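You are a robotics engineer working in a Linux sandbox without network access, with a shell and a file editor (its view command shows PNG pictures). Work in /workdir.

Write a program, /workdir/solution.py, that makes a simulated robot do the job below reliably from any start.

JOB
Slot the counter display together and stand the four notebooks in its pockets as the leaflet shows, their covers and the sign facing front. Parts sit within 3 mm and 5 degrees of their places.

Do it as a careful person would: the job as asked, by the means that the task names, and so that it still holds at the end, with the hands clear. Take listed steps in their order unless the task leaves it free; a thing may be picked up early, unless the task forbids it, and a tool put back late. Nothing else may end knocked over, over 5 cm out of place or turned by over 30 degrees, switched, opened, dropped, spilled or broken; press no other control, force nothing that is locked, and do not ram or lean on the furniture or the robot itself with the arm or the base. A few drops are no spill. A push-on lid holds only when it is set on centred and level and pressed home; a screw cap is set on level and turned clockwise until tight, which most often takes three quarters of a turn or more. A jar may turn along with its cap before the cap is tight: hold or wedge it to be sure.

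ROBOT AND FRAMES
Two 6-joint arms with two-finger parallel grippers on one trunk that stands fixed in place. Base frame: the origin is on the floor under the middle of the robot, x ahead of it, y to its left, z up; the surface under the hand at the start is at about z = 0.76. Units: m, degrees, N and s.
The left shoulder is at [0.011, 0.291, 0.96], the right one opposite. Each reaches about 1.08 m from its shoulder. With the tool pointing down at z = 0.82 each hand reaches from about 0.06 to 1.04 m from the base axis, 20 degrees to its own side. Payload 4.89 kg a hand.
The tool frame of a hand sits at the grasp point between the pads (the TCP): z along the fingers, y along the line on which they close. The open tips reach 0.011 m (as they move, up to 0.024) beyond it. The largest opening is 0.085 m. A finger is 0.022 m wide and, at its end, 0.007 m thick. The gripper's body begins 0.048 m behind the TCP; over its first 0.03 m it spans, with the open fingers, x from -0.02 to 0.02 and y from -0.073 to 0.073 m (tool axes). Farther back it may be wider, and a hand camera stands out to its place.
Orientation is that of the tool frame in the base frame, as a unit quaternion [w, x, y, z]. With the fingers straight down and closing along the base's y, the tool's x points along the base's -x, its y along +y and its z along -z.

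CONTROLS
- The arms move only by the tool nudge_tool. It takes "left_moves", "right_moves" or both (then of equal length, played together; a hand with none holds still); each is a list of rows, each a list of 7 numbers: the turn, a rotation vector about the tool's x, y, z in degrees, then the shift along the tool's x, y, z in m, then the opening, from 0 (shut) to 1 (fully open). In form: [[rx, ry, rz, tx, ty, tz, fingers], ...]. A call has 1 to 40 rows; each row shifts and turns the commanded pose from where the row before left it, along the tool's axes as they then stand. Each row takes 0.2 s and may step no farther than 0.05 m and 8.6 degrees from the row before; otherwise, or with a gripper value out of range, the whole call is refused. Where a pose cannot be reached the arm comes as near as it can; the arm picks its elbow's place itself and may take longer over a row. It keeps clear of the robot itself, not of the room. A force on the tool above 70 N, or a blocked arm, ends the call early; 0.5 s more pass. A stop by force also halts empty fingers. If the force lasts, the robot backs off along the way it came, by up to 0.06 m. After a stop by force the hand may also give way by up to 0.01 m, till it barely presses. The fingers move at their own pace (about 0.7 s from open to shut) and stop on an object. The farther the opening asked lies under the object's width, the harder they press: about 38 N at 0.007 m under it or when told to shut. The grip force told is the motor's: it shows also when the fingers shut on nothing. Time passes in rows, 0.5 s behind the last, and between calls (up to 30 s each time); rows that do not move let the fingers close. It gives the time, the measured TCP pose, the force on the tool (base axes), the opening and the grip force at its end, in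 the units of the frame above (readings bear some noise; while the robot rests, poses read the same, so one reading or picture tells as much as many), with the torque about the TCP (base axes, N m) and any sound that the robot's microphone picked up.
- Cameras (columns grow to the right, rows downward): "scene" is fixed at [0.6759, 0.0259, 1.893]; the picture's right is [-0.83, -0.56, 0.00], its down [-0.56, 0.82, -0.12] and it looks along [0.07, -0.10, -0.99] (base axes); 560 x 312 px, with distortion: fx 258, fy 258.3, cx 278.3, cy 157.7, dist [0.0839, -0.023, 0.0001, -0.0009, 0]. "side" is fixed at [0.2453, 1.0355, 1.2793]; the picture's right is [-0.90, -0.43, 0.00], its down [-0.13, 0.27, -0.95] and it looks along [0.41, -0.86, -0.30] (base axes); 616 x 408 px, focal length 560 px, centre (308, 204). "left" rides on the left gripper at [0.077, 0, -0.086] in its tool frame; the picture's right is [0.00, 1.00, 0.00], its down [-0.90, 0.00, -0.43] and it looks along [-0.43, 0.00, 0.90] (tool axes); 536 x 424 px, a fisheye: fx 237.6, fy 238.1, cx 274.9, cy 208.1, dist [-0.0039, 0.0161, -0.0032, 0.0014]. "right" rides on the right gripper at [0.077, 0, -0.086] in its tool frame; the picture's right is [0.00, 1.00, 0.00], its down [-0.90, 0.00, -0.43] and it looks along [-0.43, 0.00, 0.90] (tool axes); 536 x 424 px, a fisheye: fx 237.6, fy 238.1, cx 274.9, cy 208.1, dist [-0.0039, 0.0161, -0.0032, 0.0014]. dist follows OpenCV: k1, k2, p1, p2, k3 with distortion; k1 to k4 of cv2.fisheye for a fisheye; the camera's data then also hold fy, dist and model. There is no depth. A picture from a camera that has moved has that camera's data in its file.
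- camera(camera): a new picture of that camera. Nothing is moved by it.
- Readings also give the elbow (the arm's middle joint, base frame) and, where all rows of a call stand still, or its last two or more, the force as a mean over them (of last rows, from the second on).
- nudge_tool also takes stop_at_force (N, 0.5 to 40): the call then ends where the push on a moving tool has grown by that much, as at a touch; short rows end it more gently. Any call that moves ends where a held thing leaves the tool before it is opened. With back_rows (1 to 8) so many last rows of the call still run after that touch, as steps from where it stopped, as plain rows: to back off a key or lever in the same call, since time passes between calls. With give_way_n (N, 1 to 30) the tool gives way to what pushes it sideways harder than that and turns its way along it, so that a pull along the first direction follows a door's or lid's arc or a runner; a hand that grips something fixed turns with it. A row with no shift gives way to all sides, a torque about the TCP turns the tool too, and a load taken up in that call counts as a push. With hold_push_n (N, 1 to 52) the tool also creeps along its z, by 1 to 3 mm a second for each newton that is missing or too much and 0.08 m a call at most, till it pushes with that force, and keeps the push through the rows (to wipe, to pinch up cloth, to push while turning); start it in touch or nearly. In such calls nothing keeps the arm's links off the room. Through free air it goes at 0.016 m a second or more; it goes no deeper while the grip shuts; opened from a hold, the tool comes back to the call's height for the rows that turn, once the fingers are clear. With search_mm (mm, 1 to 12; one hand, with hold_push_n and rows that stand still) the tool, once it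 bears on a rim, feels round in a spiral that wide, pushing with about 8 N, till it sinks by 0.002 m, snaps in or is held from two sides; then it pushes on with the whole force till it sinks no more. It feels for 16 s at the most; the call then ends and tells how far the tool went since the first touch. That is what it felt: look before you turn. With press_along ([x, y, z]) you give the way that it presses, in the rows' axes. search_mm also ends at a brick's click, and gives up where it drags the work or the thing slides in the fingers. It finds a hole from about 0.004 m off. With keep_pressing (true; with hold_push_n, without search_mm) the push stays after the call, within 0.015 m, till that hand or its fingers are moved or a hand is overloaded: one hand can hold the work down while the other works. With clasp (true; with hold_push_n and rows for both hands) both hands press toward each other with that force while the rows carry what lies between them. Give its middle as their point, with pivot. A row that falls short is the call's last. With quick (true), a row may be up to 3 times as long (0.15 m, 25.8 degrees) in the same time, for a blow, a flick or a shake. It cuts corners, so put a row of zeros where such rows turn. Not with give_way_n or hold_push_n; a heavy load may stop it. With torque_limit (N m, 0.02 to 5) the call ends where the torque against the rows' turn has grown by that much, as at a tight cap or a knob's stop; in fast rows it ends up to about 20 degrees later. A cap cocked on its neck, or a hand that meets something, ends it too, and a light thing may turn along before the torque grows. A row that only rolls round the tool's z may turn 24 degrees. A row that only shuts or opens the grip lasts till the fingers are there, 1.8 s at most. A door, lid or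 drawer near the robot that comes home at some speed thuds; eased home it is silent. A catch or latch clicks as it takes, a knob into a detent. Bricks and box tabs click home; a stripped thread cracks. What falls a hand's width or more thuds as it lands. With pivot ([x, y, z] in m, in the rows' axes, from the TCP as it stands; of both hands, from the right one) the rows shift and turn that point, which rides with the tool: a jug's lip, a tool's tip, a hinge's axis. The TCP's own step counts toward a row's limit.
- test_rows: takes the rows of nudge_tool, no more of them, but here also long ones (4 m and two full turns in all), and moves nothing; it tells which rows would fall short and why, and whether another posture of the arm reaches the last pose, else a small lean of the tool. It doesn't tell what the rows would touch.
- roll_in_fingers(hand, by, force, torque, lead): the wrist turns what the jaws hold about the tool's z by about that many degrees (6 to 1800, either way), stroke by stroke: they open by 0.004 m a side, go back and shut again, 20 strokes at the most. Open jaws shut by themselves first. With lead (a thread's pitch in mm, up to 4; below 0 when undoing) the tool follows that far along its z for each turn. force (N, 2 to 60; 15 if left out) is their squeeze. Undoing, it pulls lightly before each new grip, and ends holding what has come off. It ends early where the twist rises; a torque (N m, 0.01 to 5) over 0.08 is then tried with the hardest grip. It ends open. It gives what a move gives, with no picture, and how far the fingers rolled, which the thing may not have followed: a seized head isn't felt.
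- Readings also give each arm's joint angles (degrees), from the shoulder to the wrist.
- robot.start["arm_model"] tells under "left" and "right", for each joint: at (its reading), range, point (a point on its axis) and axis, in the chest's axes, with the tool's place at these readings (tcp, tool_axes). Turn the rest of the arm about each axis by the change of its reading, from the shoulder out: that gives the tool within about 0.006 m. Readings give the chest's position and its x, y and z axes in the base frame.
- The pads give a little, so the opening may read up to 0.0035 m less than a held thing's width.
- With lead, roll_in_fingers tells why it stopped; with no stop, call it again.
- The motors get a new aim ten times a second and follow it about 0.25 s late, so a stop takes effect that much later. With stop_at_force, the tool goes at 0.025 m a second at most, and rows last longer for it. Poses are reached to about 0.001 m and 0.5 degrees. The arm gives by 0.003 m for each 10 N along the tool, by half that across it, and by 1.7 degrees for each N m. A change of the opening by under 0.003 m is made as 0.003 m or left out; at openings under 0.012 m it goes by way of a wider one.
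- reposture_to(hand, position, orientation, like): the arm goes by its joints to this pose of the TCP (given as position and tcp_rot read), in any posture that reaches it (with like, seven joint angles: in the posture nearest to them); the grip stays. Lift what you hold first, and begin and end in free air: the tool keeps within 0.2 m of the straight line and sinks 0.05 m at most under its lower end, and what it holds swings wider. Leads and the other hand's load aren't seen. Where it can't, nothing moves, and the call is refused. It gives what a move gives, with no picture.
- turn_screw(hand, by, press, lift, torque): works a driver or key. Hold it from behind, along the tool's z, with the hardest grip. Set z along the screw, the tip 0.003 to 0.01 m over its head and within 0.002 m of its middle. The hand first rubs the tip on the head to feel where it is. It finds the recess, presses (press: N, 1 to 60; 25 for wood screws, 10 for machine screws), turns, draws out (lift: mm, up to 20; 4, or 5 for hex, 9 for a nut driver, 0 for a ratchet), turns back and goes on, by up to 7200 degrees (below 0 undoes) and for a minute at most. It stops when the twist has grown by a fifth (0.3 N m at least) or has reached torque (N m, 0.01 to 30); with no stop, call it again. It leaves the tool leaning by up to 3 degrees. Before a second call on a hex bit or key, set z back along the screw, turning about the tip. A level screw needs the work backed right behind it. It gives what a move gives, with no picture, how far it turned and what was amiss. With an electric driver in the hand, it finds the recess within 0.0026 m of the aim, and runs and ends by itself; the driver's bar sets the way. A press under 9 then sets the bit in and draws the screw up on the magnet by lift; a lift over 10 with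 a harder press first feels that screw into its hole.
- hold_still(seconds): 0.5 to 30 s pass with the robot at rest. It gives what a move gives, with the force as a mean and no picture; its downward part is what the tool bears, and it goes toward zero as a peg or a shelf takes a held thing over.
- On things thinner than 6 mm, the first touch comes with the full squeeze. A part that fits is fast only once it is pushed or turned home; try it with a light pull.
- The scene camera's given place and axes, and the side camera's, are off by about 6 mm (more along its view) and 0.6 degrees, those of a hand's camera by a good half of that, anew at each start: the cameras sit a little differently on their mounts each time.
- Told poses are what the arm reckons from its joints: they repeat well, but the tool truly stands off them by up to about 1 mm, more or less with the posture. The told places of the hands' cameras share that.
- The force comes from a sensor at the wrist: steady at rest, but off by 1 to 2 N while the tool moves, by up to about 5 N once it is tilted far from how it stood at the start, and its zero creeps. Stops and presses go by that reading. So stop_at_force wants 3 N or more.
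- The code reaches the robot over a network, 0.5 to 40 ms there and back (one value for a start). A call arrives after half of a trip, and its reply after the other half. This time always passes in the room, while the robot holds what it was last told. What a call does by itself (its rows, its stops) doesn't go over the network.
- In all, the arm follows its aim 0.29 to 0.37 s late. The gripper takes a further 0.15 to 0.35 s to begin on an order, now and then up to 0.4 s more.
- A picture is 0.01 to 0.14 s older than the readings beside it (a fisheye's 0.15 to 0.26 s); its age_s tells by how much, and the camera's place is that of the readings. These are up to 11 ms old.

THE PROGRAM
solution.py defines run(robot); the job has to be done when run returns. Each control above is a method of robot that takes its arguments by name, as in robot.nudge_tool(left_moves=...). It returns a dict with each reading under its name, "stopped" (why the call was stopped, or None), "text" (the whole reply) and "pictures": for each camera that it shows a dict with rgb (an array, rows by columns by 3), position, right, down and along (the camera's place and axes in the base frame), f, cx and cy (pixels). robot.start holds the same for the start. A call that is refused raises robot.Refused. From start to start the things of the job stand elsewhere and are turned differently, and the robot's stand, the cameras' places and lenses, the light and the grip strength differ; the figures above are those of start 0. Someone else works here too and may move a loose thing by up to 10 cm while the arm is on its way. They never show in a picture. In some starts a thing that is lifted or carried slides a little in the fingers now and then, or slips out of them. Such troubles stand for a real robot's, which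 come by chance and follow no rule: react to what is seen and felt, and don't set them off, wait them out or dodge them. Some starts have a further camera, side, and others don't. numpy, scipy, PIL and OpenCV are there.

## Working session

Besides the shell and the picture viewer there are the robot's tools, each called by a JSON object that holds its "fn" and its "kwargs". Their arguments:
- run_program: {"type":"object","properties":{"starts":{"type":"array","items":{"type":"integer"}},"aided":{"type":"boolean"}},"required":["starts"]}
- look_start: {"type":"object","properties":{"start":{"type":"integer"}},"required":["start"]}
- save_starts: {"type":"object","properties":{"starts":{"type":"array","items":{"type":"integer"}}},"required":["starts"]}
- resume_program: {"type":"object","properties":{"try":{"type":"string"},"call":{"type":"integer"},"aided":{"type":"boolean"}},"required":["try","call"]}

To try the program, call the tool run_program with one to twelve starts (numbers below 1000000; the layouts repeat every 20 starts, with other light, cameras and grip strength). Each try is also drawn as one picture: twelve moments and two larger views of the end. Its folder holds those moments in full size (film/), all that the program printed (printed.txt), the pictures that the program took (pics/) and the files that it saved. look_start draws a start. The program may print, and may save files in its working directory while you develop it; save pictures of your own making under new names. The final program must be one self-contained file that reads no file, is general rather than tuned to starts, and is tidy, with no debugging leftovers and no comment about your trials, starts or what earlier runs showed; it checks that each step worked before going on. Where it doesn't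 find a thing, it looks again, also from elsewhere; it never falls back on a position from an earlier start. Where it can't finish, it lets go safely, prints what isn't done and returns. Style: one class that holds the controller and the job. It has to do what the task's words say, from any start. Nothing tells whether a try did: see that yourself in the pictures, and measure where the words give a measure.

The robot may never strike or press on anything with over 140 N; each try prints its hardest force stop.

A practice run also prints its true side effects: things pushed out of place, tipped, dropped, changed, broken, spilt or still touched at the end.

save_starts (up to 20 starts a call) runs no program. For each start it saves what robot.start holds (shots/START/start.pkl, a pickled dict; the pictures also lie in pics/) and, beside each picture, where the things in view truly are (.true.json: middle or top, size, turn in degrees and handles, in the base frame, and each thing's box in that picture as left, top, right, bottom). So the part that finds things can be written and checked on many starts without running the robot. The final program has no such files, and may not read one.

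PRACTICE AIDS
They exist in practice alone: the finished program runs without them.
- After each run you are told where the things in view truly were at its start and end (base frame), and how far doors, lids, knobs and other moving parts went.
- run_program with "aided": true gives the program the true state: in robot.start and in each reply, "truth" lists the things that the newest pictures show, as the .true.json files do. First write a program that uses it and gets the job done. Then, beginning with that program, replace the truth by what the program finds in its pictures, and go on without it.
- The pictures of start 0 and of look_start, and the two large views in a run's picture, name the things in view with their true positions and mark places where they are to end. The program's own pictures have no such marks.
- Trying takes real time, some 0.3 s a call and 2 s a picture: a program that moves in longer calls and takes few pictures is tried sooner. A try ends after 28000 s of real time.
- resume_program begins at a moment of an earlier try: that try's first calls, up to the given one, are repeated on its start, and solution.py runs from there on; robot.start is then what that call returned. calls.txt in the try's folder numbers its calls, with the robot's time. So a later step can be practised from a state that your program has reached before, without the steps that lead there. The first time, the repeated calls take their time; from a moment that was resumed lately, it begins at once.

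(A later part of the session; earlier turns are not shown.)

View /workdir/v/o.png

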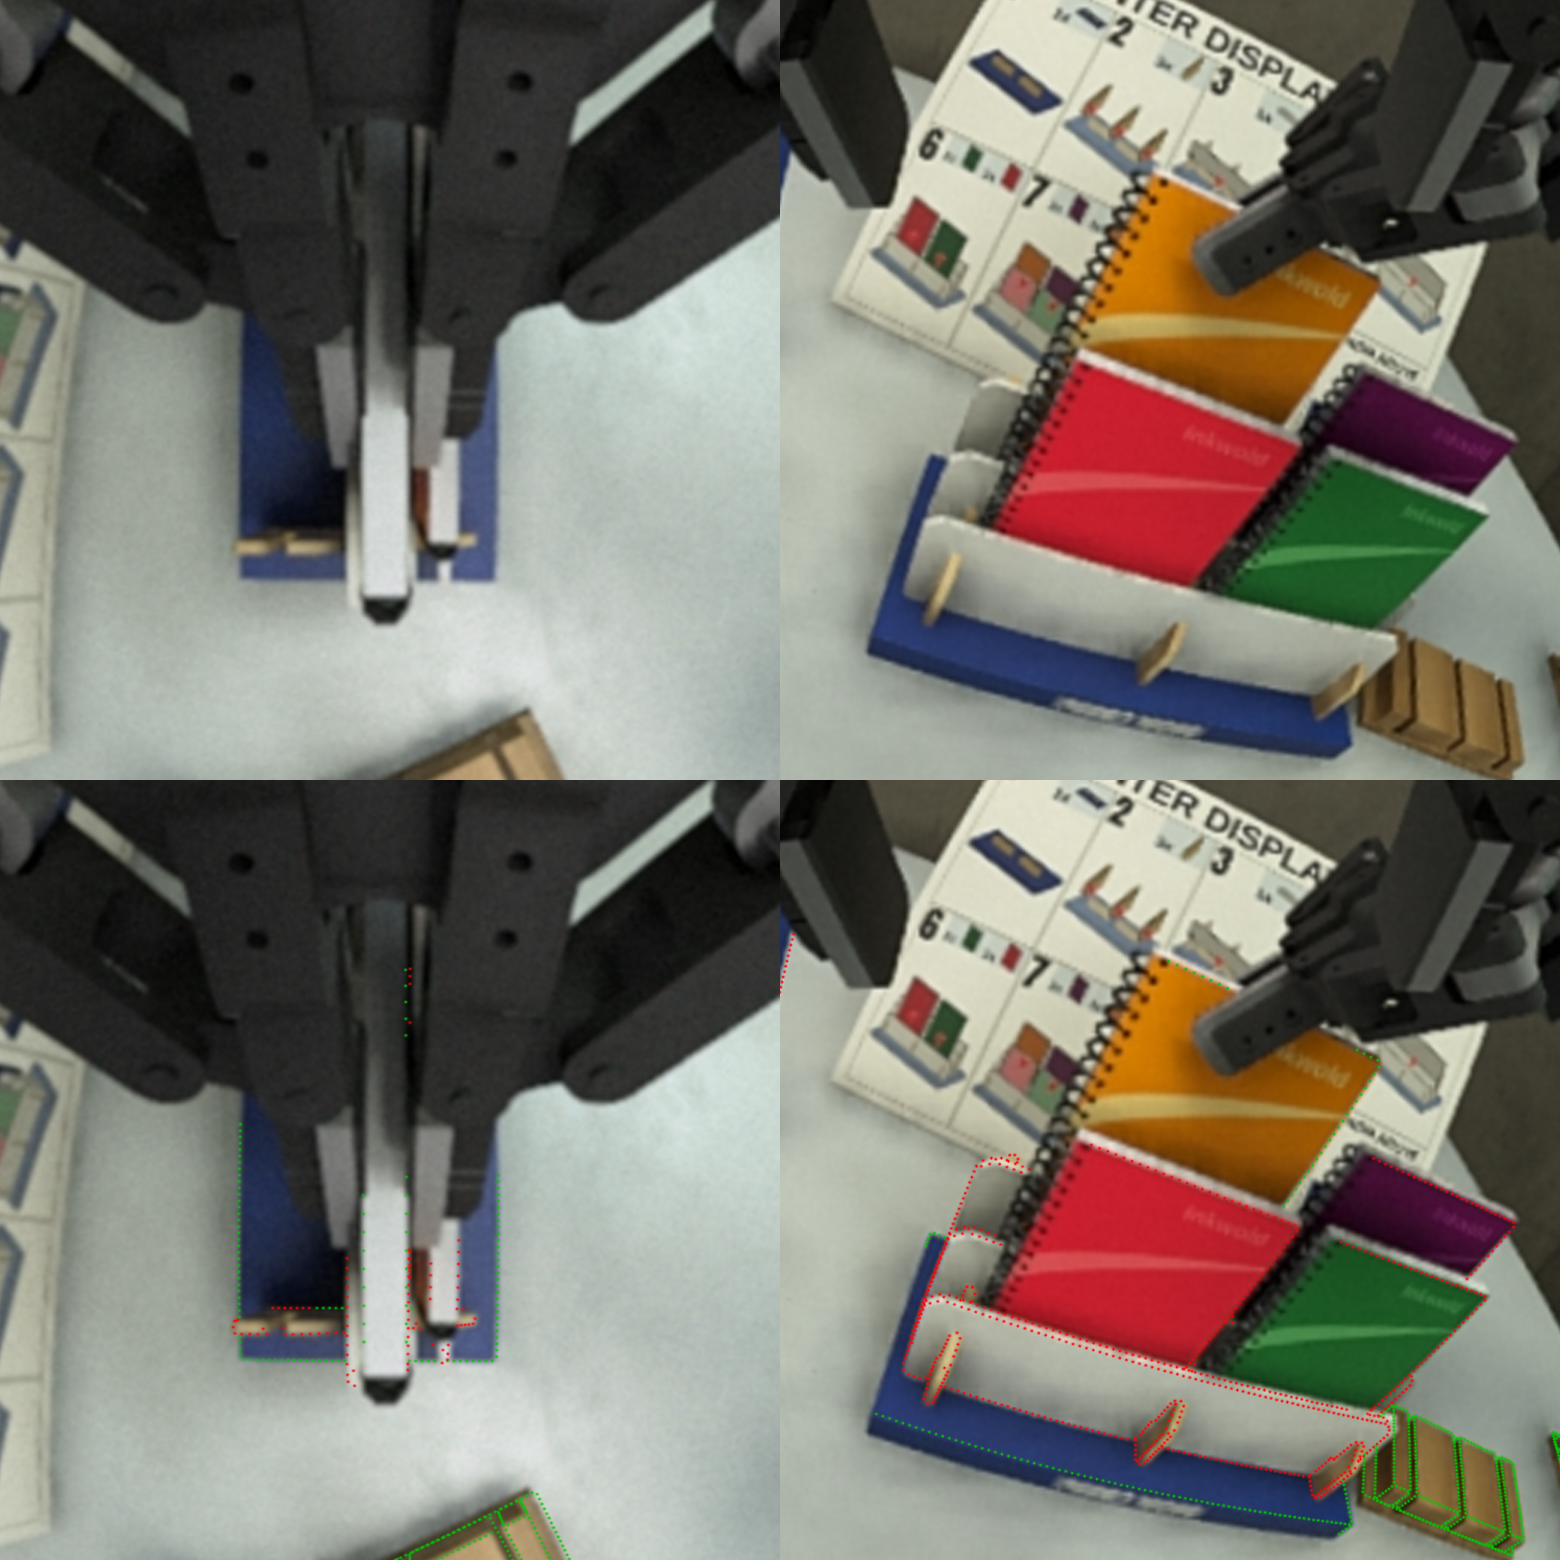

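```bash
cd /workdir && wc -l src/*.py && cat src/a_geo.py src/b_robot.py
```

```text
  265 src/a_geo.py
  203 src/b_robot.py
  264 src/c_vis.py
  440 src/d_ctl.py
  292 src/e_job.py
  204 src/z_dbg.py
 1668 total
"""Slot the counter display together and stand the four notebooks in its pockets.

The kit is modelled as extruded outlines. The hand cameras are calibrated on the display's
base; racks and parts are found by their colours and measured by their edges. One hand
sets each part while the other watches, and every step is checked in new pictures.
"""
from functools import lru_cache
from types import SimpleNamespace as Record

import cv2
import numpy as np
from scipy.spatial.distance import cdist
from scipy.spatial.transform import Rotation

MM = 0.001
DEG = np.pi / 180
HANDS = ("left", "right")
OTHER = {"left": "right", "right": "left"}
SIDE = {"left": 1, "right": -1}
TABLE = 0.76
FULL_GAP = 0.0853
UP = np.array([0.0, 0.0, 1.0])


# ---------------------------------------------------------------- poses

def frame(place=(0, 0, 0), axes=None):
    pose = np.eye(4)
    pose[:3, 3] = place
    if axes is not None:
        pose[:3, :3] = axes
    return pose


def shift(x=0.0, y=0.0, z=0.0):
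    return frame((x, y, z))


def turn(axis, degrees):
    return frame(axes=Rotation.from_euler(axis, degrees, degrees=True).as_matrix())


def inverse(pose):
    return np.linalg.inv(pose)


def carry(pose, points):
    """Points moved by a pose, or by each pose of a stack."""
    if pose.ndim == 3:
        return points @ pose[:, :3, :3].transpose(0, 2, 1) + pose[:, None, :3, 3]
    return np.asarray(points) @ pose[:3, :3].T + pose[:3, 3]


def to_pose(step):
    """Pose (or stack of poses) from shifts followed by rotation vectors."""
    step = np.asarray(step, float)
    pose = np.zeros(step.shape[:-1] + (4, 4))
    pose[..., :3, :3] = Rotation.from_rotvec(step[..., 3:]).as_matrix()
    pose[..., :3, 3] = step[..., :3]
    pose[..., 3, 3] = 1
    return pose


def to_step(pose):
    return np.r_[pose[:3, 3], Rotation.from_matrix(pose[:3, :3]).as_rotvec()]


def apart(first, second):
    """Distance (m) and angle (degrees) between two poses."""
    step = to_step(inverse(first) @ second)
    return np.linalg.norm(step[:3]), np.linalg.norm(step[3:]) / DEG


def turned(poses, pose):
    """Angles (radians) by which each pose of a stack is turned from one pose."""
    return np.arccos(np.clip((np.sum(poses[:, :3, :3] * pose[:3, :3], (1, 2)) - 1) / 2, -1, 1))


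def between(first, second, share):
    return first @ to_pose(to_step(inverse(first) @ second) * share)


def unit(vectors):
    return vectors / (np.linalg.norm(vectors, axis=-1, keepdims=True) + 1e-12)


def spread(shifts, turns):
    """Six standard deviations from mm and degrees."""
    return np.r_[np.broadcast_to(shifts, 3) * MM, np.broadcast_to(turns, 3) * DEG]


def lattice(*axes):
    return np.stack(np.meshgrid(*axes, indexing="ij"), -1).reshape(-1, len(axes))


def around(limit, step):
    count = int(round(limit / step))
    return np.arange(-count, count + 1) * step


def middles(low, high, step):
    count = max(1, int(round((high - low) / step)))
    return low + (np.arange(count) + 0.5) * (high - low) / count


DOWN = frame(axes=np.diag([-1.0, 1.0, -1.0]))


# ---------------------------------------------------------------- shapes

CELL = 0.25 * MM
RIM = 12


def solid(outline, y0, y1):
    """An outline in x and z (counter-clockwise) extruded along y, with its distance field."""
    low, high = outline.min(0), outline.max(0)
    field = None
    if len(outline) > 4:
        size = np.ceil((high - low) / CELL).astype(int) + 2 * RIM + 1
        mask = np.zeros(size[::-1], np.uint8)
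        cv2.fillPoly(mask, [np.round((outline - low) / CELL).astype(np.int32) + RIM], 1)
        outside = cv2.distanceTransform(1 - mask, cv2.DIST_L2, 5)
        field = (outside - np.maximum(cv2.distanceTransform(mask, cv2.DIST_L2, 5) - 1, 0)) * CELL
    return Record(low=np.array([low[0], y0, low[1]]), high=np.array([high[0], y1, high[1]]),
                  field=field)


def outline_distance(block, x, z):
    rows, columns = block.field.shape
    column = np.clip((x - block.low[0]) / CELL + RIM + 0.5, 0, columns - 1).astype(int)
    row = np.clip((z - block.low[2]) / CELL + RIM + 0.5, 0, rows - 1).astype(int)
    return block.field[row, column]


def solid_distance(block, points):
    beyond = np.maximum(block.low - points, points - block.high)
    flat = np.maximum(beyond[..., 0], beyond[..., 2])
    if block.field is not None:
        flat = np.maximum(flat, outline_distance(block, points[..., 0], points[..., 2]))
    corner = np.hypot(np.maximum(beyond[..., 0], 0), np.maximum(beyond[..., 2], 0))
    flat = np.where(flat > 0, np.maximum(flat, corner), flat)
    across = beyond[..., 1]
    return (np.hypot(np.maximum(flat, 0), np.maximum(across, 0))
            + np.minimum(np.maximum(flat, across), 0))


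def edge_samples(start, end, normal, other_normal, step=3 * MM):
    """Rows of point, direction and the two faces' normals along one edge."""
    start, end = np.asarray(start, float), np.asarray(end, float)
    length = np.linalg.norm(end - start)
    way = (end - start) / length
    return [[start + way * along, way, normal, other_normal]
            for along in middles(0.5 * MM, length - 0.5 * MM, step)]


def prism(outline_mm, y0_mm, y1_mm, colour, rim_colour=None):
    """A shape: solids, samples along the edges, and coloured samples on the faces."""
    outline, y0, y1 = np.array(outline_mm, float) * MM, y0_mm * MM, y1_mm * MM
    block = solid(outline, y0, y1)
    corners = np.insert(outline, 1, 0, axis=1)
    ways = unit(np.roll(corners, -1, 0) - corners)
    outward = np.stack([ways[:, 2], ways[:, 1], -ways[:, 0]], 1)
    across = np.array([0.0, 1.0, 0.0])
    step = 5 * MM
    edges, skin, colours = [], [], []
    for i, (a, b) in enumerate(zip(corners, np.roll(corners, -1, 0))):
        edges += edge_samples(a + y0 * across, b + y0 * across, outward[i], -across)
        edges += edge_samples(a + y1 * across, b + y1 * across, outward[i], across)
        if outward[i] @ ways[i - 1] > 0.3:
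            edges += edge_samples(a + y0 * across, a + y1 * across, outward[i], outward[i - 1])
        for along, y in lattice(middles(0, np.linalg.norm(b - a), step), middles(y0, y1, step)):
            skin.append([a + along * ways[i] + y * across, outward[i]])
            colours.append(rim_colour or colour)
    for x, z in lattice(middles(block.low[0], block.high[0], step),
                        middles(block.low[2], block.high[2], step)):
        if block.field is None or outline_distance(block, x, z) < -MM:
            skin += [[(x, y0, z), -across], [(x, y1, z), across]]
            colours += [colour, colour]
    return Record(solids=[block], low=block.low, high=block.high, edges=np.array(edges),
                  skin=np.array(skin), colours=np.array(colours), two_tone=rim_colour is not None)


def box(x, y, z, colour, rim_colour=None):
    return prism([(x[0], z[0]), (x[1], z[0]), (x[1], z[1]), (x[0], z[1])], *y, colour, rim_colour)


def joined(*shapes):
    return Record(solids=[block for shape in shapes for block in shape.solids],
                  low=np.min([shape.low for shape in shapes], 0),
                  high=np.max([shape.high for shape in shapes], 0),
                  edges=np.concatenate([shape.edges for shape in shapes]),
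                  skin=np.concatenate([shape.skin for shape in shapes]),
                  colours=np.concatenate([shape.colours for shape in shapes]), two_tone=False)


# ---------------------------------------------------------------- the kit (mm)

BASE_TOP = 20
RISER_TOP = 50
TAB = 16
HALF_SLOT = 2.3
CHEEK_PLACES = (103, 0, -103)
CHEEK_SLOTS = {"low panel": (-32, 20), "medium panel": (-16, 28), "tall panel": (0, 36),
               "sign": (30, 40)}
PANEL_HEIGHTS = {"low panel": 55, "medium panel": 80, "tall panel": 105, "sign": 225}
# A little ahead of its pocket's middle a notebook has no room to stay leaning.
POCKETS = {"green": (-24.25, -51.5, BASE_TOP), "red": (-24.25, 51.5, BASE_TOP),
           "purple": (-8.25, -51.5, RISER_TOP), "orange": (-8.25, 51.5, RISER_TOP)}
RACK_FLOOR = 8


def base_shape():
    shape = joined(box((-60, 60), (-125, 125), (0, BASE_TOP), "blue"),
                   box((-11.8, -4.2), (14.5, 88.5), (BASE_TOP, RISER_TOP), "wood"),
                   box((-11.8, -4.2), (-88.5, -14.5), (BASE_TOP, RISER_TOP), "wood"))
    slots = []
    for y in CHEEK_PLACES:
        corners = MM * np.array([(-25.3, y - HALF_SLOT, BASE_TOP), (25.3, y - HALF_SLOT, BASE_TOP),
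                                 (25.3, y + HALF_SLOT, BASE_TOP), (-25.3, y + HALF_SLOT, BASE_TOP)])
        for a, b in zip(corners, np.roll(corners, -1, 0)):
            slots += edge_samples(a, b, UP, UP)
    shape.edges = np.concatenate([shape.edges, slots])
    return shape


def cheek_shape():
    def top(x):
        return min(96, 50 + 0.762 * (x + 46))

    outline = [(-46, TAB), (-25, TAB), (-25, 4), (-22.5, 0), (22.5, 0), (25, 4), (25, TAB),
               (46, TAB), (46, 92), (44, 96)]
    for x, depth in reversed(CHEEK_SLOTS.values()):
        back, front = x + HALF_SLOT, x - HALF_SLOT
        outline += [(back + 2, top(back)), (back, top(back) - 4), (back, TAB + depth),
                    (front, TAB + depth), (front, top(front) - 4), (front - 2, top(front))]
    return prism(outline + [(-44, 50), (-46, 46)], -2, 2, "wood")


def panel_shape(name):
    height, depth = PANEL_HEIGHTS[name], CHEEK_SLOTS[name][1]
    outline = [(-118, 4), (-116, 0)]
    for x in sorted(CHEEK_PLACES):
        left, right = x - HALF_SLOT, x + HALF_SLOT
        outline += [(left - 2, 0), (left, 4), (left, depth), (right, depth), (right, 4),
                    (right + 2, 0)]
    outline += [(116, 0), (118, 4), (118, height - 6), (112, height), (-112, height),
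                (-118, height - 6)]
    return prism(outline, -2, 2, "blue" if name == "sign" else "white")


def notebook_shape(colour):
    """A notebook; its spiral hides the edges on the left."""
    shape = box((-47, 47), (-3.5, 3.5), (0, 146), colour, "white")
    shape.edges = shape.edges[shape.edges[:, 0, 0] > -38 * MM]
    shape.colours[shape.skin[:, 0, 0] < -38 * MM] = "any"
    return shape


def rack_shape(half_width, half_length, height, seats, half_gap):
    """A wooden floor with blocks between the seats."""
    walls = [seats[0] - 15] + [y + s * half_gap for y in seats for s in (-1, 1)] + [seats[-1] + 15]
    floor = box((-half_width, half_width), (-half_length, half_length), (0, RACK_FLOOR), "wood")
    return joined(floor, *[box((-half_width, half_width), ends, (RACK_FLOOR, height), "wood")
                           for ends in zip(walls[::2], walls[1::2])])


# ---------------------------------------------------------------- the robot's body

LEVERS = np.array([0.8, 0.7, 0.5, 0.35, 0.3, 0.15])


def finger_tip(gap):
    """How far the finger tips reach beyond the TCP at this opening."""
    return -0.033 + np.sqrt(0.0575 ** 2 - (gap / 2 - 0.0057) ** 2)


@lru_cache(maxsize=None)
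def gripper_balls(gap):
    """The hand with its camera as balls (x, y, z, radius) in the tool frame."""
    tip, pad = finger_tip(gap), gap / 2
    knuckle = np.array([pad + 0.0075, tip - 0.0445])
    hinge = knuckle + (0.018, -0.0065)
    swing = 0.8 * (1 - gap / FULL_GAP) - 0.12
    crank = np.array([0.0306 + 0.0317 * np.cos(swing), -0.0835 + 0.0317 * np.sin(swing)])
    links = [((pad + 0.0037, tip - 0.0037), (pad + 0.0037, tip - 0.034), 0.011, 0.0042),
             ((pad + 0.007, tip - 0.011), knuckle + (0.005, 0), 0.0085, 0.005),
             (knuckle, hinge, 0.0135, 0.0075),
             ((0.0132, -0.0775), knuckle, 0.0195, 0.0068),
             (hinge, crank, 0.0135, 0.0075),
             ((0.0306, -0.0835), crank, 0.0135, 0.0095)]
    balls = []
    for start, end, half_width, radius in links:
        count = int(np.linalg.norm(np.subtract(end, start)) / (1.3 * radius)) + 2
        inner = half_width - 0.8 * radius
        for y, z in np.linspace(start, end, count):
            for x in np.linspace(-inner, inner, int(2 * inner / (1.4 * radius)) + 2):
                balls += [(x, y, z, radius), (x, -y, z, radius)]
    balls += [(0.029 * np.cos(a), 0.029 * np.sin(a), -0.071, 0.012) for a in np.arange(16) * np.pi / 8]
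    balls.append((0, 0, -0.085, 0.027))
    balls += [(0, 0, z, 0.042) for z in (-0.108, -0.125, -0.15)]
    balls += [(-0.03, 0, -0.125, 0.032), (0.055, 0, -0.115, 0.015), (0.086, 0, -0.104, 0.027)]
    return np.array(balls)


def arm_geometry(model, chest):
    """Joint axes and link sizes of an arm with three parallel joints between two others."""
    used = [i for i, axis in enumerate(model["axis"]) if np.linalg.norm(axis) > 0.5]
    points = carry(chest, np.array(model["point"])[used])
    axes = unit(np.array(model["axis"])[used] @ chest[:3, :3].T)
    u, _, v = np.linalg.svd(np.array(model["tool_axes"]).T)
    tool = chest @ frame(model["tcp"], u @ v)
    normal = axes[1]
    wrist = points[5] + tool[:3, 2] * ((points[4] - points[5]) @ tool[:3, 2])
    in_plane = np.eye(3) - np.outer(normal, normal)
    upper, lower = in_plane @ (points[2] - points[1]), in_plane @ (points[3] - points[2])
    return Record(used=used, points=points, axes=axes, tool=tool, upper=upper, lower=lower,
                  at=np.array(model["at"])[used] * DEG, limits=np.array(model["range"])[used] * DEG,
                  wrist=wrist, hand=(tool[:3, 3] - wrist) @ tool[:3, 2],
                  offset=(wrist - points[0]) @ normal, knuckle=(wrist - points[3]) @ axes[4])


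def forward(arm, joints):
    """Tool poses and the links' balls for a stack of joint angles."""
    pose = np.tile(np.eye(4), (len(joints), 1, 1))
    stages = []
    for i in range(6):
        step = to_pose(np.outer(joints[:, i] - arm.at[i], np.r_[0, 0, 0, arm.axes[i]]))
        step[:, :3, 3] = arm.points[i] - step[:, :3, :3] @ arm.points[i]
        pose = pose @ step
        stages.append(pose)
    point, normal, down = arm.points, arm.axes[1], arm.tool[:3, 2]
    outward = normal * np.sign(arm.offset)
    elbow = point[1] + arm.upper
    links = [(1, point[1], elbow, 7, 0.065), (2, elbow, point[2], 2, 0.07),
             (2, point[2], point[3], 8, 0.05),
             (2, point[3] - 0.03 * outward, point[4], 4, 0.052),
             (3, point[4] - 0.025 * np.sign(arm.knuckle) * arm.axes[4], arm.wrist, 4, 0.052),
             (4, arm.wrist - 0.025 * down, arm.wrist + 0.06 * down, 3, 0.052)]
    balls = [np.concatenate([carry(stages[stage], np.linspace(a, b, count)),
                             np.full((len(joints), count, 1), radius)], 2)
             for stage, a, b, count, radius in links]
    return pose @ arm.tool, np.concatenate(balls, 1)


def angle_about(axis, first, second):
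    along = np.sum(first * axis, -1) * np.sum(second * axis, -1)
    return np.arctan2(np.sum(np.cross(first, second) * axis, -1),
                      np.sum(first * second, -1) - along)


def spun(axis, angles, vectors):
    return Rotation.from_rotvec(axis * angles[:, None]).apply(vectors)


def solve_joints(arm, poses):
    """Joint angles (in the posture of the start) for a stack of tool poses, and their ease.

    The ease is the least distance, in degrees, from a joint's limit or a singular posture;
    it is negative where the pose is out of reach."""
    axes, down = arm.axes, poses[:, :3, 2]
    wrist = poses[:, :3, 3] - arm.hand * down

    def heading(place):
        offset = place - arm.points[0]
        radius = np.linalg.norm(np.cross(offset, axes[0]), axis=-1)
        side = np.sign(np.cross(axes[0], arm.lower) @ axes[1])
        return (angle_about(axes[0], arm.wrist - arm.points[0], offset)
                - side * np.arcsin(np.clip(arm.offset / radius, -1, 1)))

    pan = heading(wrist) - heading(arm.wrist)
    wrist = spun(axes[0], -pan, wrist - arm.points[0]) + arm.points[0]
    down, across = spun(axes[0], -pan, down), spun(axes[0], -pan, poses[:, :3, 0])
    normal, down0 = axes[1], arm.tool[:3, 2]
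    swivel = unit(np.cross(normal, down)) * np.sign(np.cross(normal, down0) @ axes[4])
    reach = wrist - arm.knuckle * swivel - arm.points[1]
    reach -= np.outer(reach @ normal, normal)
    a, b = np.linalg.norm(arm.upper), np.linalg.norm(arm.lower)
    cosine = (np.sum(reach ** 2, 1) - a * a - b * b) / (2 * a * b)
    bend0 = angle_about(axes[2], arm.upper, arm.lower)
    bend = np.sign(bend0) * np.arccos(np.clip(cosine, -1, 1)) - bend0
    lift = angle_about(normal, arm.upper + spun(axes[2], bend, arm.lower), reach)
    pitch = angle_about(normal, axes[4], swivel)
    nod = (pitch - lift - bend * (axes[2] @ normal)) * (axes[3] @ normal)
    down, across = spun(normal, -pitch, down), spun(normal, -pitch, across)
    wag = angle_about(axes[4], down0, down)
    roll = angle_about(axes[5], arm.tool[:3, 0], spun(axes[4], -wag, across))
    centre = arm.limits.mean(1)
    joints = arm.at + np.stack([pan, lift, bend, nod, wag, roll], 1)
    joints = (joints - centre + np.pi) % (2 * np.pi) - np.pi + centre
    ease = np.minimum(joints - arm.limits[:, 0], arm.limits[:, 1] - joints).min(1) / DEG
    ease = np.minimum(ease, np.arccos(np.abs(np.cos(joints[:, 4]))) / DEG - 12)
    return joints, np.where(cosine < 1, ease, -1)


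def placed(poses, balls):
    """Balls carried by a pose or by a stack of poses."""
    centres = carry(poses, balls[:, :3])
    return np.concatenate([centres, np.broadcast_to(balls[:, 3:], centres.shape[:-1] + (1,))], -1)


def body_clearance(balls, body, far=0.06):
    """The least distance to a body, up to far, from a set of balls or from each of a stack."""
    local = carry(inverse(body.pose), balls[..., :3])
    beyond = np.maximum(body.shape.low - local, local - body.shape.high)
    near = np.maximum(np.maximum(beyond[..., 0], beyond[..., 1]), beyond[..., 2]) - balls[..., 3] < far
    room = np.full(near.shape, far)
    if near.any():
        distances = [solid_distance(block, local[near]) for block in body.shape.solids]
        room[near] = np.minimum(far, np.min(distances, 0) - balls[near][:, 3])
    return room.min(-1)


def ball_clearance(balls, others, far=0.06):
    """The least distance to other balls, up to far, from a set of balls or from each of a stack."""
    def near(first, second):
        low, high = (second[:, :3] - second[:, 3:]).min(0), (second[:, :3] + second[:, 3:]).max(0)
        return np.maximum(low - first[..., :3], first[..., :3] - high).max(-1) - first[..., 3] < far

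    room = np.full(balls.shape[:-1], far)
    others = others[near(others, balls.reshape(-1, 4))]
    close = near(balls, others) if len(others) else False
    if np.any(close):
        distances = (cdist(balls[close][:, :3], others[:, :3]) - others[:, 3]).min(1)
        room[close] = np.minimum(far, distances - balls[close][:, 3])
    return room.min(-1)


def find_way(start, goal, samples, free_between):
    """Corners of a free way between two sets of joint angles, grown from both ends; or None."""
    trees = [[start]], [[goal]]
    for sample in samples:
        chains = [min(tree, key=lambda chain: np.linalg.norm((chain[-1] - sample) * LEVERS))
                  for tree in trees]
        linked = [free_between(chain[-1], sample) for chain in chains]
        if all(linked):
            way = chains[0] + [sample] + chains[1][::-1]
            for i in 2 * list(range(len(way) - 2, 0, -1)):
                if i < len(way) - 1 and free_between(way[i - 1], way[i + 1]):
                    del way[i]
            return way
        for tree, chain, link in zip(trees, chains, linked):
            if link:
                tree.append(chain + [sample])
    return None


def face_grasps(shape):
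    """Tool poses, in a plate's frame, that pinch its faces, and the share of each pad in touch."""
    block = shape.solids[0]
    size = block.high - block.low
    step = 6 * MM if size[0] < 0.1 else 10 * MM
    spots = lattice(around(block.high[0] + step, step), block.high[2] + 8 * MM
                    - np.arange(0, size[2] + 16 * MM, 4 * MM))
    pad = np.insert(lattice(middles(-0.011, 0.011, 4 * MM), middles(-0.0135, 0.024, 4 * MM)), 1, 0, 1)
    palm = np.array([(x, 0, -0.056) for x in around(0.04, 0.01)]
                    + [(x, 0, -0.068) for x in around(0.036, 0.012) + 0.084])
    poses, shares = [], []
    for lean, flip in lattice(np.arange(-180, 180, 15), (0, 180)):
        tools = np.tile(turn("y", lean) @ DOWN @ turn("z", flip), (len(spots), 1, 1))
        tools[:, [0, 2], 3] = spots
        share = np.mean(solid_distance(block, carry(tools, pad)) < 0, 1)
        free = solid_distance(block, carry(tools, palm)).min(1) > 5 * MM
        entry = solid_distance(block, carry(tools, np.array([[0, 0, -0.012]])))[:, 0] > -8 * MM
        keep = free & entry & (share > 0.33)
        poses.append(tools[keep])
        shares.append(share[keep])
    return np.concatenate(poses), np.concatenate(shares)
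```

```bash
cd /workdir && cat src/c_vis.py
```

```text
# ---------------------------------------------------------------- pictures

def project(lens, points):
    """Pixels of points given in the axes of a fisheye camera."""
    radius = np.hypot(points[..., 0], points[..., 1]) + 1e-12
    angle = np.arctan2(radius, points[..., 2])
    square, k = angle * angle, lens["dist"]
    scale = angle * (1 + square * (k[0] + square * (k[1] + square * (k[2] + square * k[3])))) / radius
    return np.stack([lens["f"] * points[..., 0] * scale + lens["cx"],
                     lens["fy"] * points[..., 1] * scale + lens["cy"]], -1)


def in_picture(lens, pixels):
    rows, columns = lens["rgb"].shape[:2]
    x, y = pixels[..., 0], pixels[..., 1]
    return ((x > 4) & (x < columns - 5) & (y > 4) & (y < rows - 5)
            & (np.hypot(x - lens["cx"], y - lens["cy"]) < 1.07 * lens["f"]))


def hidden(eye, points, bodies, balls):
    """Which points the bodies or the balls hide from the eye."""
    covered = np.zeros(len(points), bool)
    for body in bodies:
        local = inverse(body.pose)
        start = carry(local, eye)
        rays = carry(local, points) - start
        rays[np.abs(rays) < 1e-9] = 1e-9
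        for block in body.shape.solids:
            near, far = (block.low + CELL - start) / rays, (block.high - CELL - start) / rays
            enter = np.maximum(np.minimum(near, far).max(1), 0)
            leave = np.minimum(np.maximum(near, far).min(1), 1)
            hit = np.nonzero(enter < leave)[0]
            if block.field is not None and len(hit):
                along = enter[hit, None] + (leave - enter)[hit, None] * np.linspace(0, 1, 24)
                depth = outline_distance(block, start[0] + along * rays[hit, :1],
                                         start[2] + along * rays[hit, 2:])
                hit = hit[(depth < -1.5 * CELL).any(1)]
            covered[hit] = True
    centres, radii = balls[:, :3] - eye, balls[:, 3]
    square = np.sum(centres ** 2, 1) - radii ** 2
    centres, square = centres[square > 0], square[square > 0]
    free = np.nonzero(~covered)[0]
    lengths = np.linalg.norm(points[free] - eye, axis=1)
    along = unit(points[free] - eye) @ centres.T
    covered[free] = ((along > np.sqrt(square)) & (along < lengths[:, None])).any(1)
    return covered


# Hue (degrees) and saturation ranges after white balance.
TINTS = {"wood": (33, 15, 0.26, 0.68), "orange": (30, 14, 0.68, 1.1), "blue": (229, 20, 0.24, 1.1),
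         "green": (126, 30, 0.24, 1.1), "purple": (317, 18, 0.32, 1.1), "red": (355, 14, 0.45, 1.1),
         "white": (0, 200, -0.1, 0.23), "table": (0, 200, -0.1, 0.1)}
BINS = 8
GAMMA = 1.3


def tint_maps(rgb):
    """How well each pixel matches each of the kit's colours."""
    smooth = cv2.GaussianBlur(rgb.astype(np.float32), (0, 0), 0.6)
    _, saturation, value = cv2.split(cv2.cvtColor(smooth, cv2.COLOR_RGB2HSV))
    pale = (saturation < 0.25) & (value < 248)
    pale &= value >= 0.7 * np.percentile(value[pale], 95)
    white = np.median(smooth[pale], 0)
    hue, saturation, value = cv2.split(cv2.cvtColor(smooth / white, cv2.COLOR_RGB2HSV))
    maps = {}
    for name, (centre, width, least, most) in TINTS.items():
        off = np.abs((hue - centre + 180) % 360 - 180)
        floor = 0.35 if least < 0 else 0.12
        terms = ((width - off) / 6, (saturation - least) / 0.08, (most - saturation) / 0.08,
                 (value - floor) / 0.1)
        maps[name] = np.prod([np.clip(0.5 + term, 0, 1) for term in terms], 0)
    maps["any"] = np.full_like(value, 0.5)
    return maps


def ridge_maps(rgb):
    """Edge strength from 0 to 1 for each direction: sharp, and widened for coarse searches."""
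    smooth = cv2.GaussianBlur(rgb.astype(np.float32), (0, 0), 0.7)
    gx, gy = (cv2.Sobel(smooth, cv2.CV_32F, *order) / 8 for order in ((1, 0), (0, 1)))
    total = np.sqrt(np.sum(gx * gx + gy * gy, 2)) + 1e-6
    sharp = []
    for angle in np.arange(BINS) * np.pi / BINS:
        across = np.linalg.norm(gx * np.float32(np.cos(angle)) + gy * np.float32(np.sin(angle)), axis=2)
        sharp.append(total ** 2 / (total ** 2 + 60) * (across / total) ** 6)
    wide = [cv2.GaussianBlur(cv2.dilate(layer, np.ones((3, 3))), (0, 0), 1.5) for layer in sharp]
    return np.stack(sharp), np.stack(wide)


def make_view(picture, hand, mount, balls):
    u, _, v = np.linalg.svd(np.array([picture[key] for key in ("right", "down", "along")]).T)
    told = frame(picture["position"], u @ v)
    tints = tint_maps(picture["rgb"])
    return Record(lens=picture, hand=hand, told=told, mount=mount, slack=np.eye(4), balls=balls,
                  image=picture["rgb"].astype(np.float32), names=list(tints),
                  tints=np.stack(list(tints.values())), ridges=ridge_maps(picture["rgb"]))


def eye_of(view):
    return view.told @ view.mount.pose @ view.slack


def family(body, bodies):
    return [body] + [other for other in bodies if other.on is body]


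def relocate(body, pose, bodies):
    """Put a body, with all that stands on it, at a pose."""
    change = pose @ inverse(body.pose)
    for member in family(body, bodies):
        member.pose = change @ member.pose


def seen_edges(view, body, bodies, limit=None):
    """Visible edge samples of a body: points, pixels, normals in the picture, and weights."""
    edges = body.shape.edges
    edges = edges[::1 + len(edges) // limit] if limit else edges
    eye = eye_of(view)
    points = carry(body.pose, edges[:, 0])
    way, first, second = (edges[:, i] @ body.pose[:3, :3].T for i in (1, 2, 3))
    toward = unit(eye[:3, 3] - points)
    facing = np.stack([np.sum(first * toward, 1), np.sum(second * toward, 1)])
    outline = facing.min(0) < 0
    pixels = project(view.lens, carry(inverse(eye), points))
    along = project(view.lens, carry(inverse(eye), points + MM * way)) - pixels
    length = np.linalg.norm(along, axis=1)
    distinct = facing[1] > -0.3 if body.shape.two_tone else outline | (facing.min(0) > 0.35)
    keep = ((facing.max(0) > 0) & distinct & (length > 0.2) & (points[:, 2] > TABLE + 5 * MM)
            & in_picture(view.lens, pixels))
    keep[keep] = ~hidden(eye[:3, 3], points[keep], bodies, view.balls)
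    normals = unit(along)[:, ::-1] * (1, -1)
    weights = np.where(outline | body.shape.two_tone, 1.0, 0.5) * np.minimum(length, 1.5)
    return points[keep], pixels[keep], normals[keep], weights[keep]


def seen_skin(view, body, bodies, limit):
    """Visible samples of a body's faces, with their colours and how squarely they show."""
    eye = eye_of(view)
    points = carry(body.pose, body.shape.skin[:, 0])
    facing = np.sum(body.shape.skin[:, 1] @ body.pose[:3, :3].T * unit(eye[:3, 3] - points), 1)
    keep = np.nonzero((facing > 0.05) & (points[:, 2] > TABLE + 3 * MM))[0]
    stride = max(1.0, len(keep) / limit)
    keep = np.random.default_rng(0).permutation(keep)[:limit]
    keep = keep[~hidden(eye[:3, 3], points[keep], bodies, view.balls)]
    keep = keep[in_picture(view.lens, project(view.lens, carry(inverse(eye), points[keep])))]
    return points[keep], body.shape.colours[keep], facing[keep] * stride


def look_up(view, maps, layers, points, changes):
    """Values of the maps at points, for each change of their pose."""
    pixels = project(view.lens, carry(inverse(eye_of(view)) @ changes, points))
    column = np.clip(pixels[..., 0] + 0.5, 0, maps.shape[2] - 1).astype(int)
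    row = np.clip(pixels[..., 1] + 0.5, 0, maps.shape[1] - 1).astype(int)
    return maps[layers, row, column]


def agreement(views, members, bodies, changes, coarse=False):
    """How well colours and edges match, from 0 to 1, if the members are moved by each change."""
    sums = np.zeros((2, len(changes)))
    totals = np.full((2, 1), 1e-6)
    limit = (500 if coarse else 1600) // len(members)
    for view in views:
        for body in members:
            points, colours, weights = seen_skin(view, body, bodies, limit // 2)
            layers = np.array([view.names.index(colour) for colour in colours], int)
            sums[0] += look_up(view, view.tints, layers, points, changes) @ weights
            totals[0] += weights.sum()
            points, _, normals, weights = seen_edges(view, body, bodies, limit)
            weights = weights * (1 + len(body.shape.edges) // limit)
            layers = np.round(np.arctan2(normals[:, 1], normals[:, 0]) / np.pi * BINS).astype(int)
            sums[1] += look_up(view, view.ridges[coarse], layers % BINS, points, changes) @ weights
            totals[1] += weights.sum()
    return sums / (totals + 10)


def search(views, body, bodies, steps, pivot=np.eye(4), coarse=False):
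    """Move a body by the best of the steps (about a pivot in its frame); give the score."""
    centre = body.pose @ pivot
    changes = centre @ to_pose(steps) @ inverse(centre)
    scores = agreement(views, family(body, bodies), bodies, changes, coarse).mean(0)
    relocate(body, changes[scores.argmax()] @ body.pose, bodies)
    return scores.max()


def match_edges(view, body, bodies, reach):
    """Edge samples of a body with the places where the picture shows them."""
    points, pixels, normals, weights = seen_edges(view, body, bodies)
    if not len(points):
        return points, pixels, normals, weights, 0.0
    offsets = around(reach + 1, 0.25)
    lines = pixels[:, None] + offsets[:, None] * normals[:, None]
    profile = 0
    for aside in (-1, 0, 1):
        where = (lines + aside * normals[:, None, ::-1] * (1, -1)).astype(np.float32)
        profile = profile + cv2.remap(view.image, where[..., 0], where[..., 1], cv2.INTER_CUBIC) / 3
    profile = 255 * (np.maximum(profile, 0) / 255) ** GAMMA
    slope = np.linalg.norm(profile[:, 4:] - profile[:, :-4], axis=2)
    offsets = offsets[2:-2]
    peaks = (slope[:, 1:-1] >= slope[:, :-2]) & (slope[:, 1:-1] > slope[:, 2:])
    merit = peaks * np.sqrt(slope[:, 1:-1]) * np.exp(-(offsets[1:-1] / reach) ** 2)
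    best, rows = merit.argmax(1) + 1, np.arange(len(points))
    before, peak, after = (slope[rows, best + k] for k in (-1, 0, 1))
    found = offsets[best] + 0.125 * (before - after) / np.minimum(before - 2 * peak + after, -1e-6)
    strength = (merit.max(1) > 0) * peak ** 2 / (peak ** 2 + 100)
    return points, pixels + found[:, None] * normals, normals, weights * strength, weights.sum()


def refine(views, measured, bodies, free, reaches=(3, 2, 1.5, 1.5)):
    """Fit poses to the edges of the measured bodies.

    free lists (thing, spread, expected pose): a thing is a body (its pose is relative to what
    it stands on), a view (its camera's slack) or a camera mount. Each measured body is given
    its support, the share of its visible edges that the pictures bear out."""
    column = {id(thing): 6 * i for i, (thing, _, _) in enumerate(free)}
    size = 6 * len(free)

    def rigid(gradient, points, pose):
        local, gradient = carry(inverse(pose), points), gradient @ pose[:3, :3]
        return np.hstack([gradient, np.cross(local, gradient)])

    def present(thing):
        if hasattr(thing, "slack"):
            return thing.slack
        return thing.pose if thing.on is None else inverse(thing.on.pose) @ thing.pose

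    for reach in reaches:
        matches = []
        for view in views:
            for body in measured:
                points, *rest = match_edges(view, body, bodies, reach)
                matches.append((view, body, carry(inverse(body.pose), points), *rest))
        for _ in range(3):
            normal, pull = np.zeros((size, size)), np.zeros(size)
            tally = {id(body): np.zeros(2) for body in measured}
            for view, body, local, found, normals, weights, total in matches:
                eye, points = eye_of(view), carry(body.pose, local)
                probes = carry(inverse(eye), points + 1e-5 * np.eye(4, 3, -1)[:, None])
                misses = np.sum((project(view.lens, probes) - found) * normals, 2)
                miss, gradient = misses[0], (misses[1:] - misses[0]).T / 1e-5
                jacobian = np.zeros((len(points), size))
                for thing, sign in ((body, 1), (body.on, 1), (view, -1), (view.mount, -1)):
                    if id(thing) in column:
                        at = column[id(thing)]
                        jacobian[:, at:at + 6] = sign * rigid(gradient, points,
                                                              thing.pose if sign > 0 else eye)
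                trust = weights / (1 + (miss / (0.3 * reach)) ** 2)
                normal += jacobian.T @ (jacobian * trust[:, None])
                pull -= jacobian.T @ (miss * trust)
                tally[id(body)] += weights @ (np.abs(miss) < 0.8), total
            for thing, sigma, expected in free:
                at = slice(column[id(thing)], column[id(thing)] + 6)
                normal[at, at] += np.diag(1 / sigma ** 2)
                pull[at] -= to_step(inverse(expected) @ present(thing)) / sigma ** 2
            for (thing, _, _), step in zip(free, np.linalg.solve(normal, pull).reshape(-1, 6)):
                if hasattr(thing, "slack"):
                    thing.slack = thing.slack @ to_pose(step)
                else:
                    relocate(thing, thing.pose @ to_pose(step), bodies)
    for body in measured:
        body.support = tally[id(body)][0] / (tally[id(body)][1] + 10)
    doubts = np.sqrt(np.diag(np.linalg.inv(normal))).reshape(-1, 6)
    for (thing, _, _), doubt in zip(free, doubts):
        thing.doubt = doubt
```

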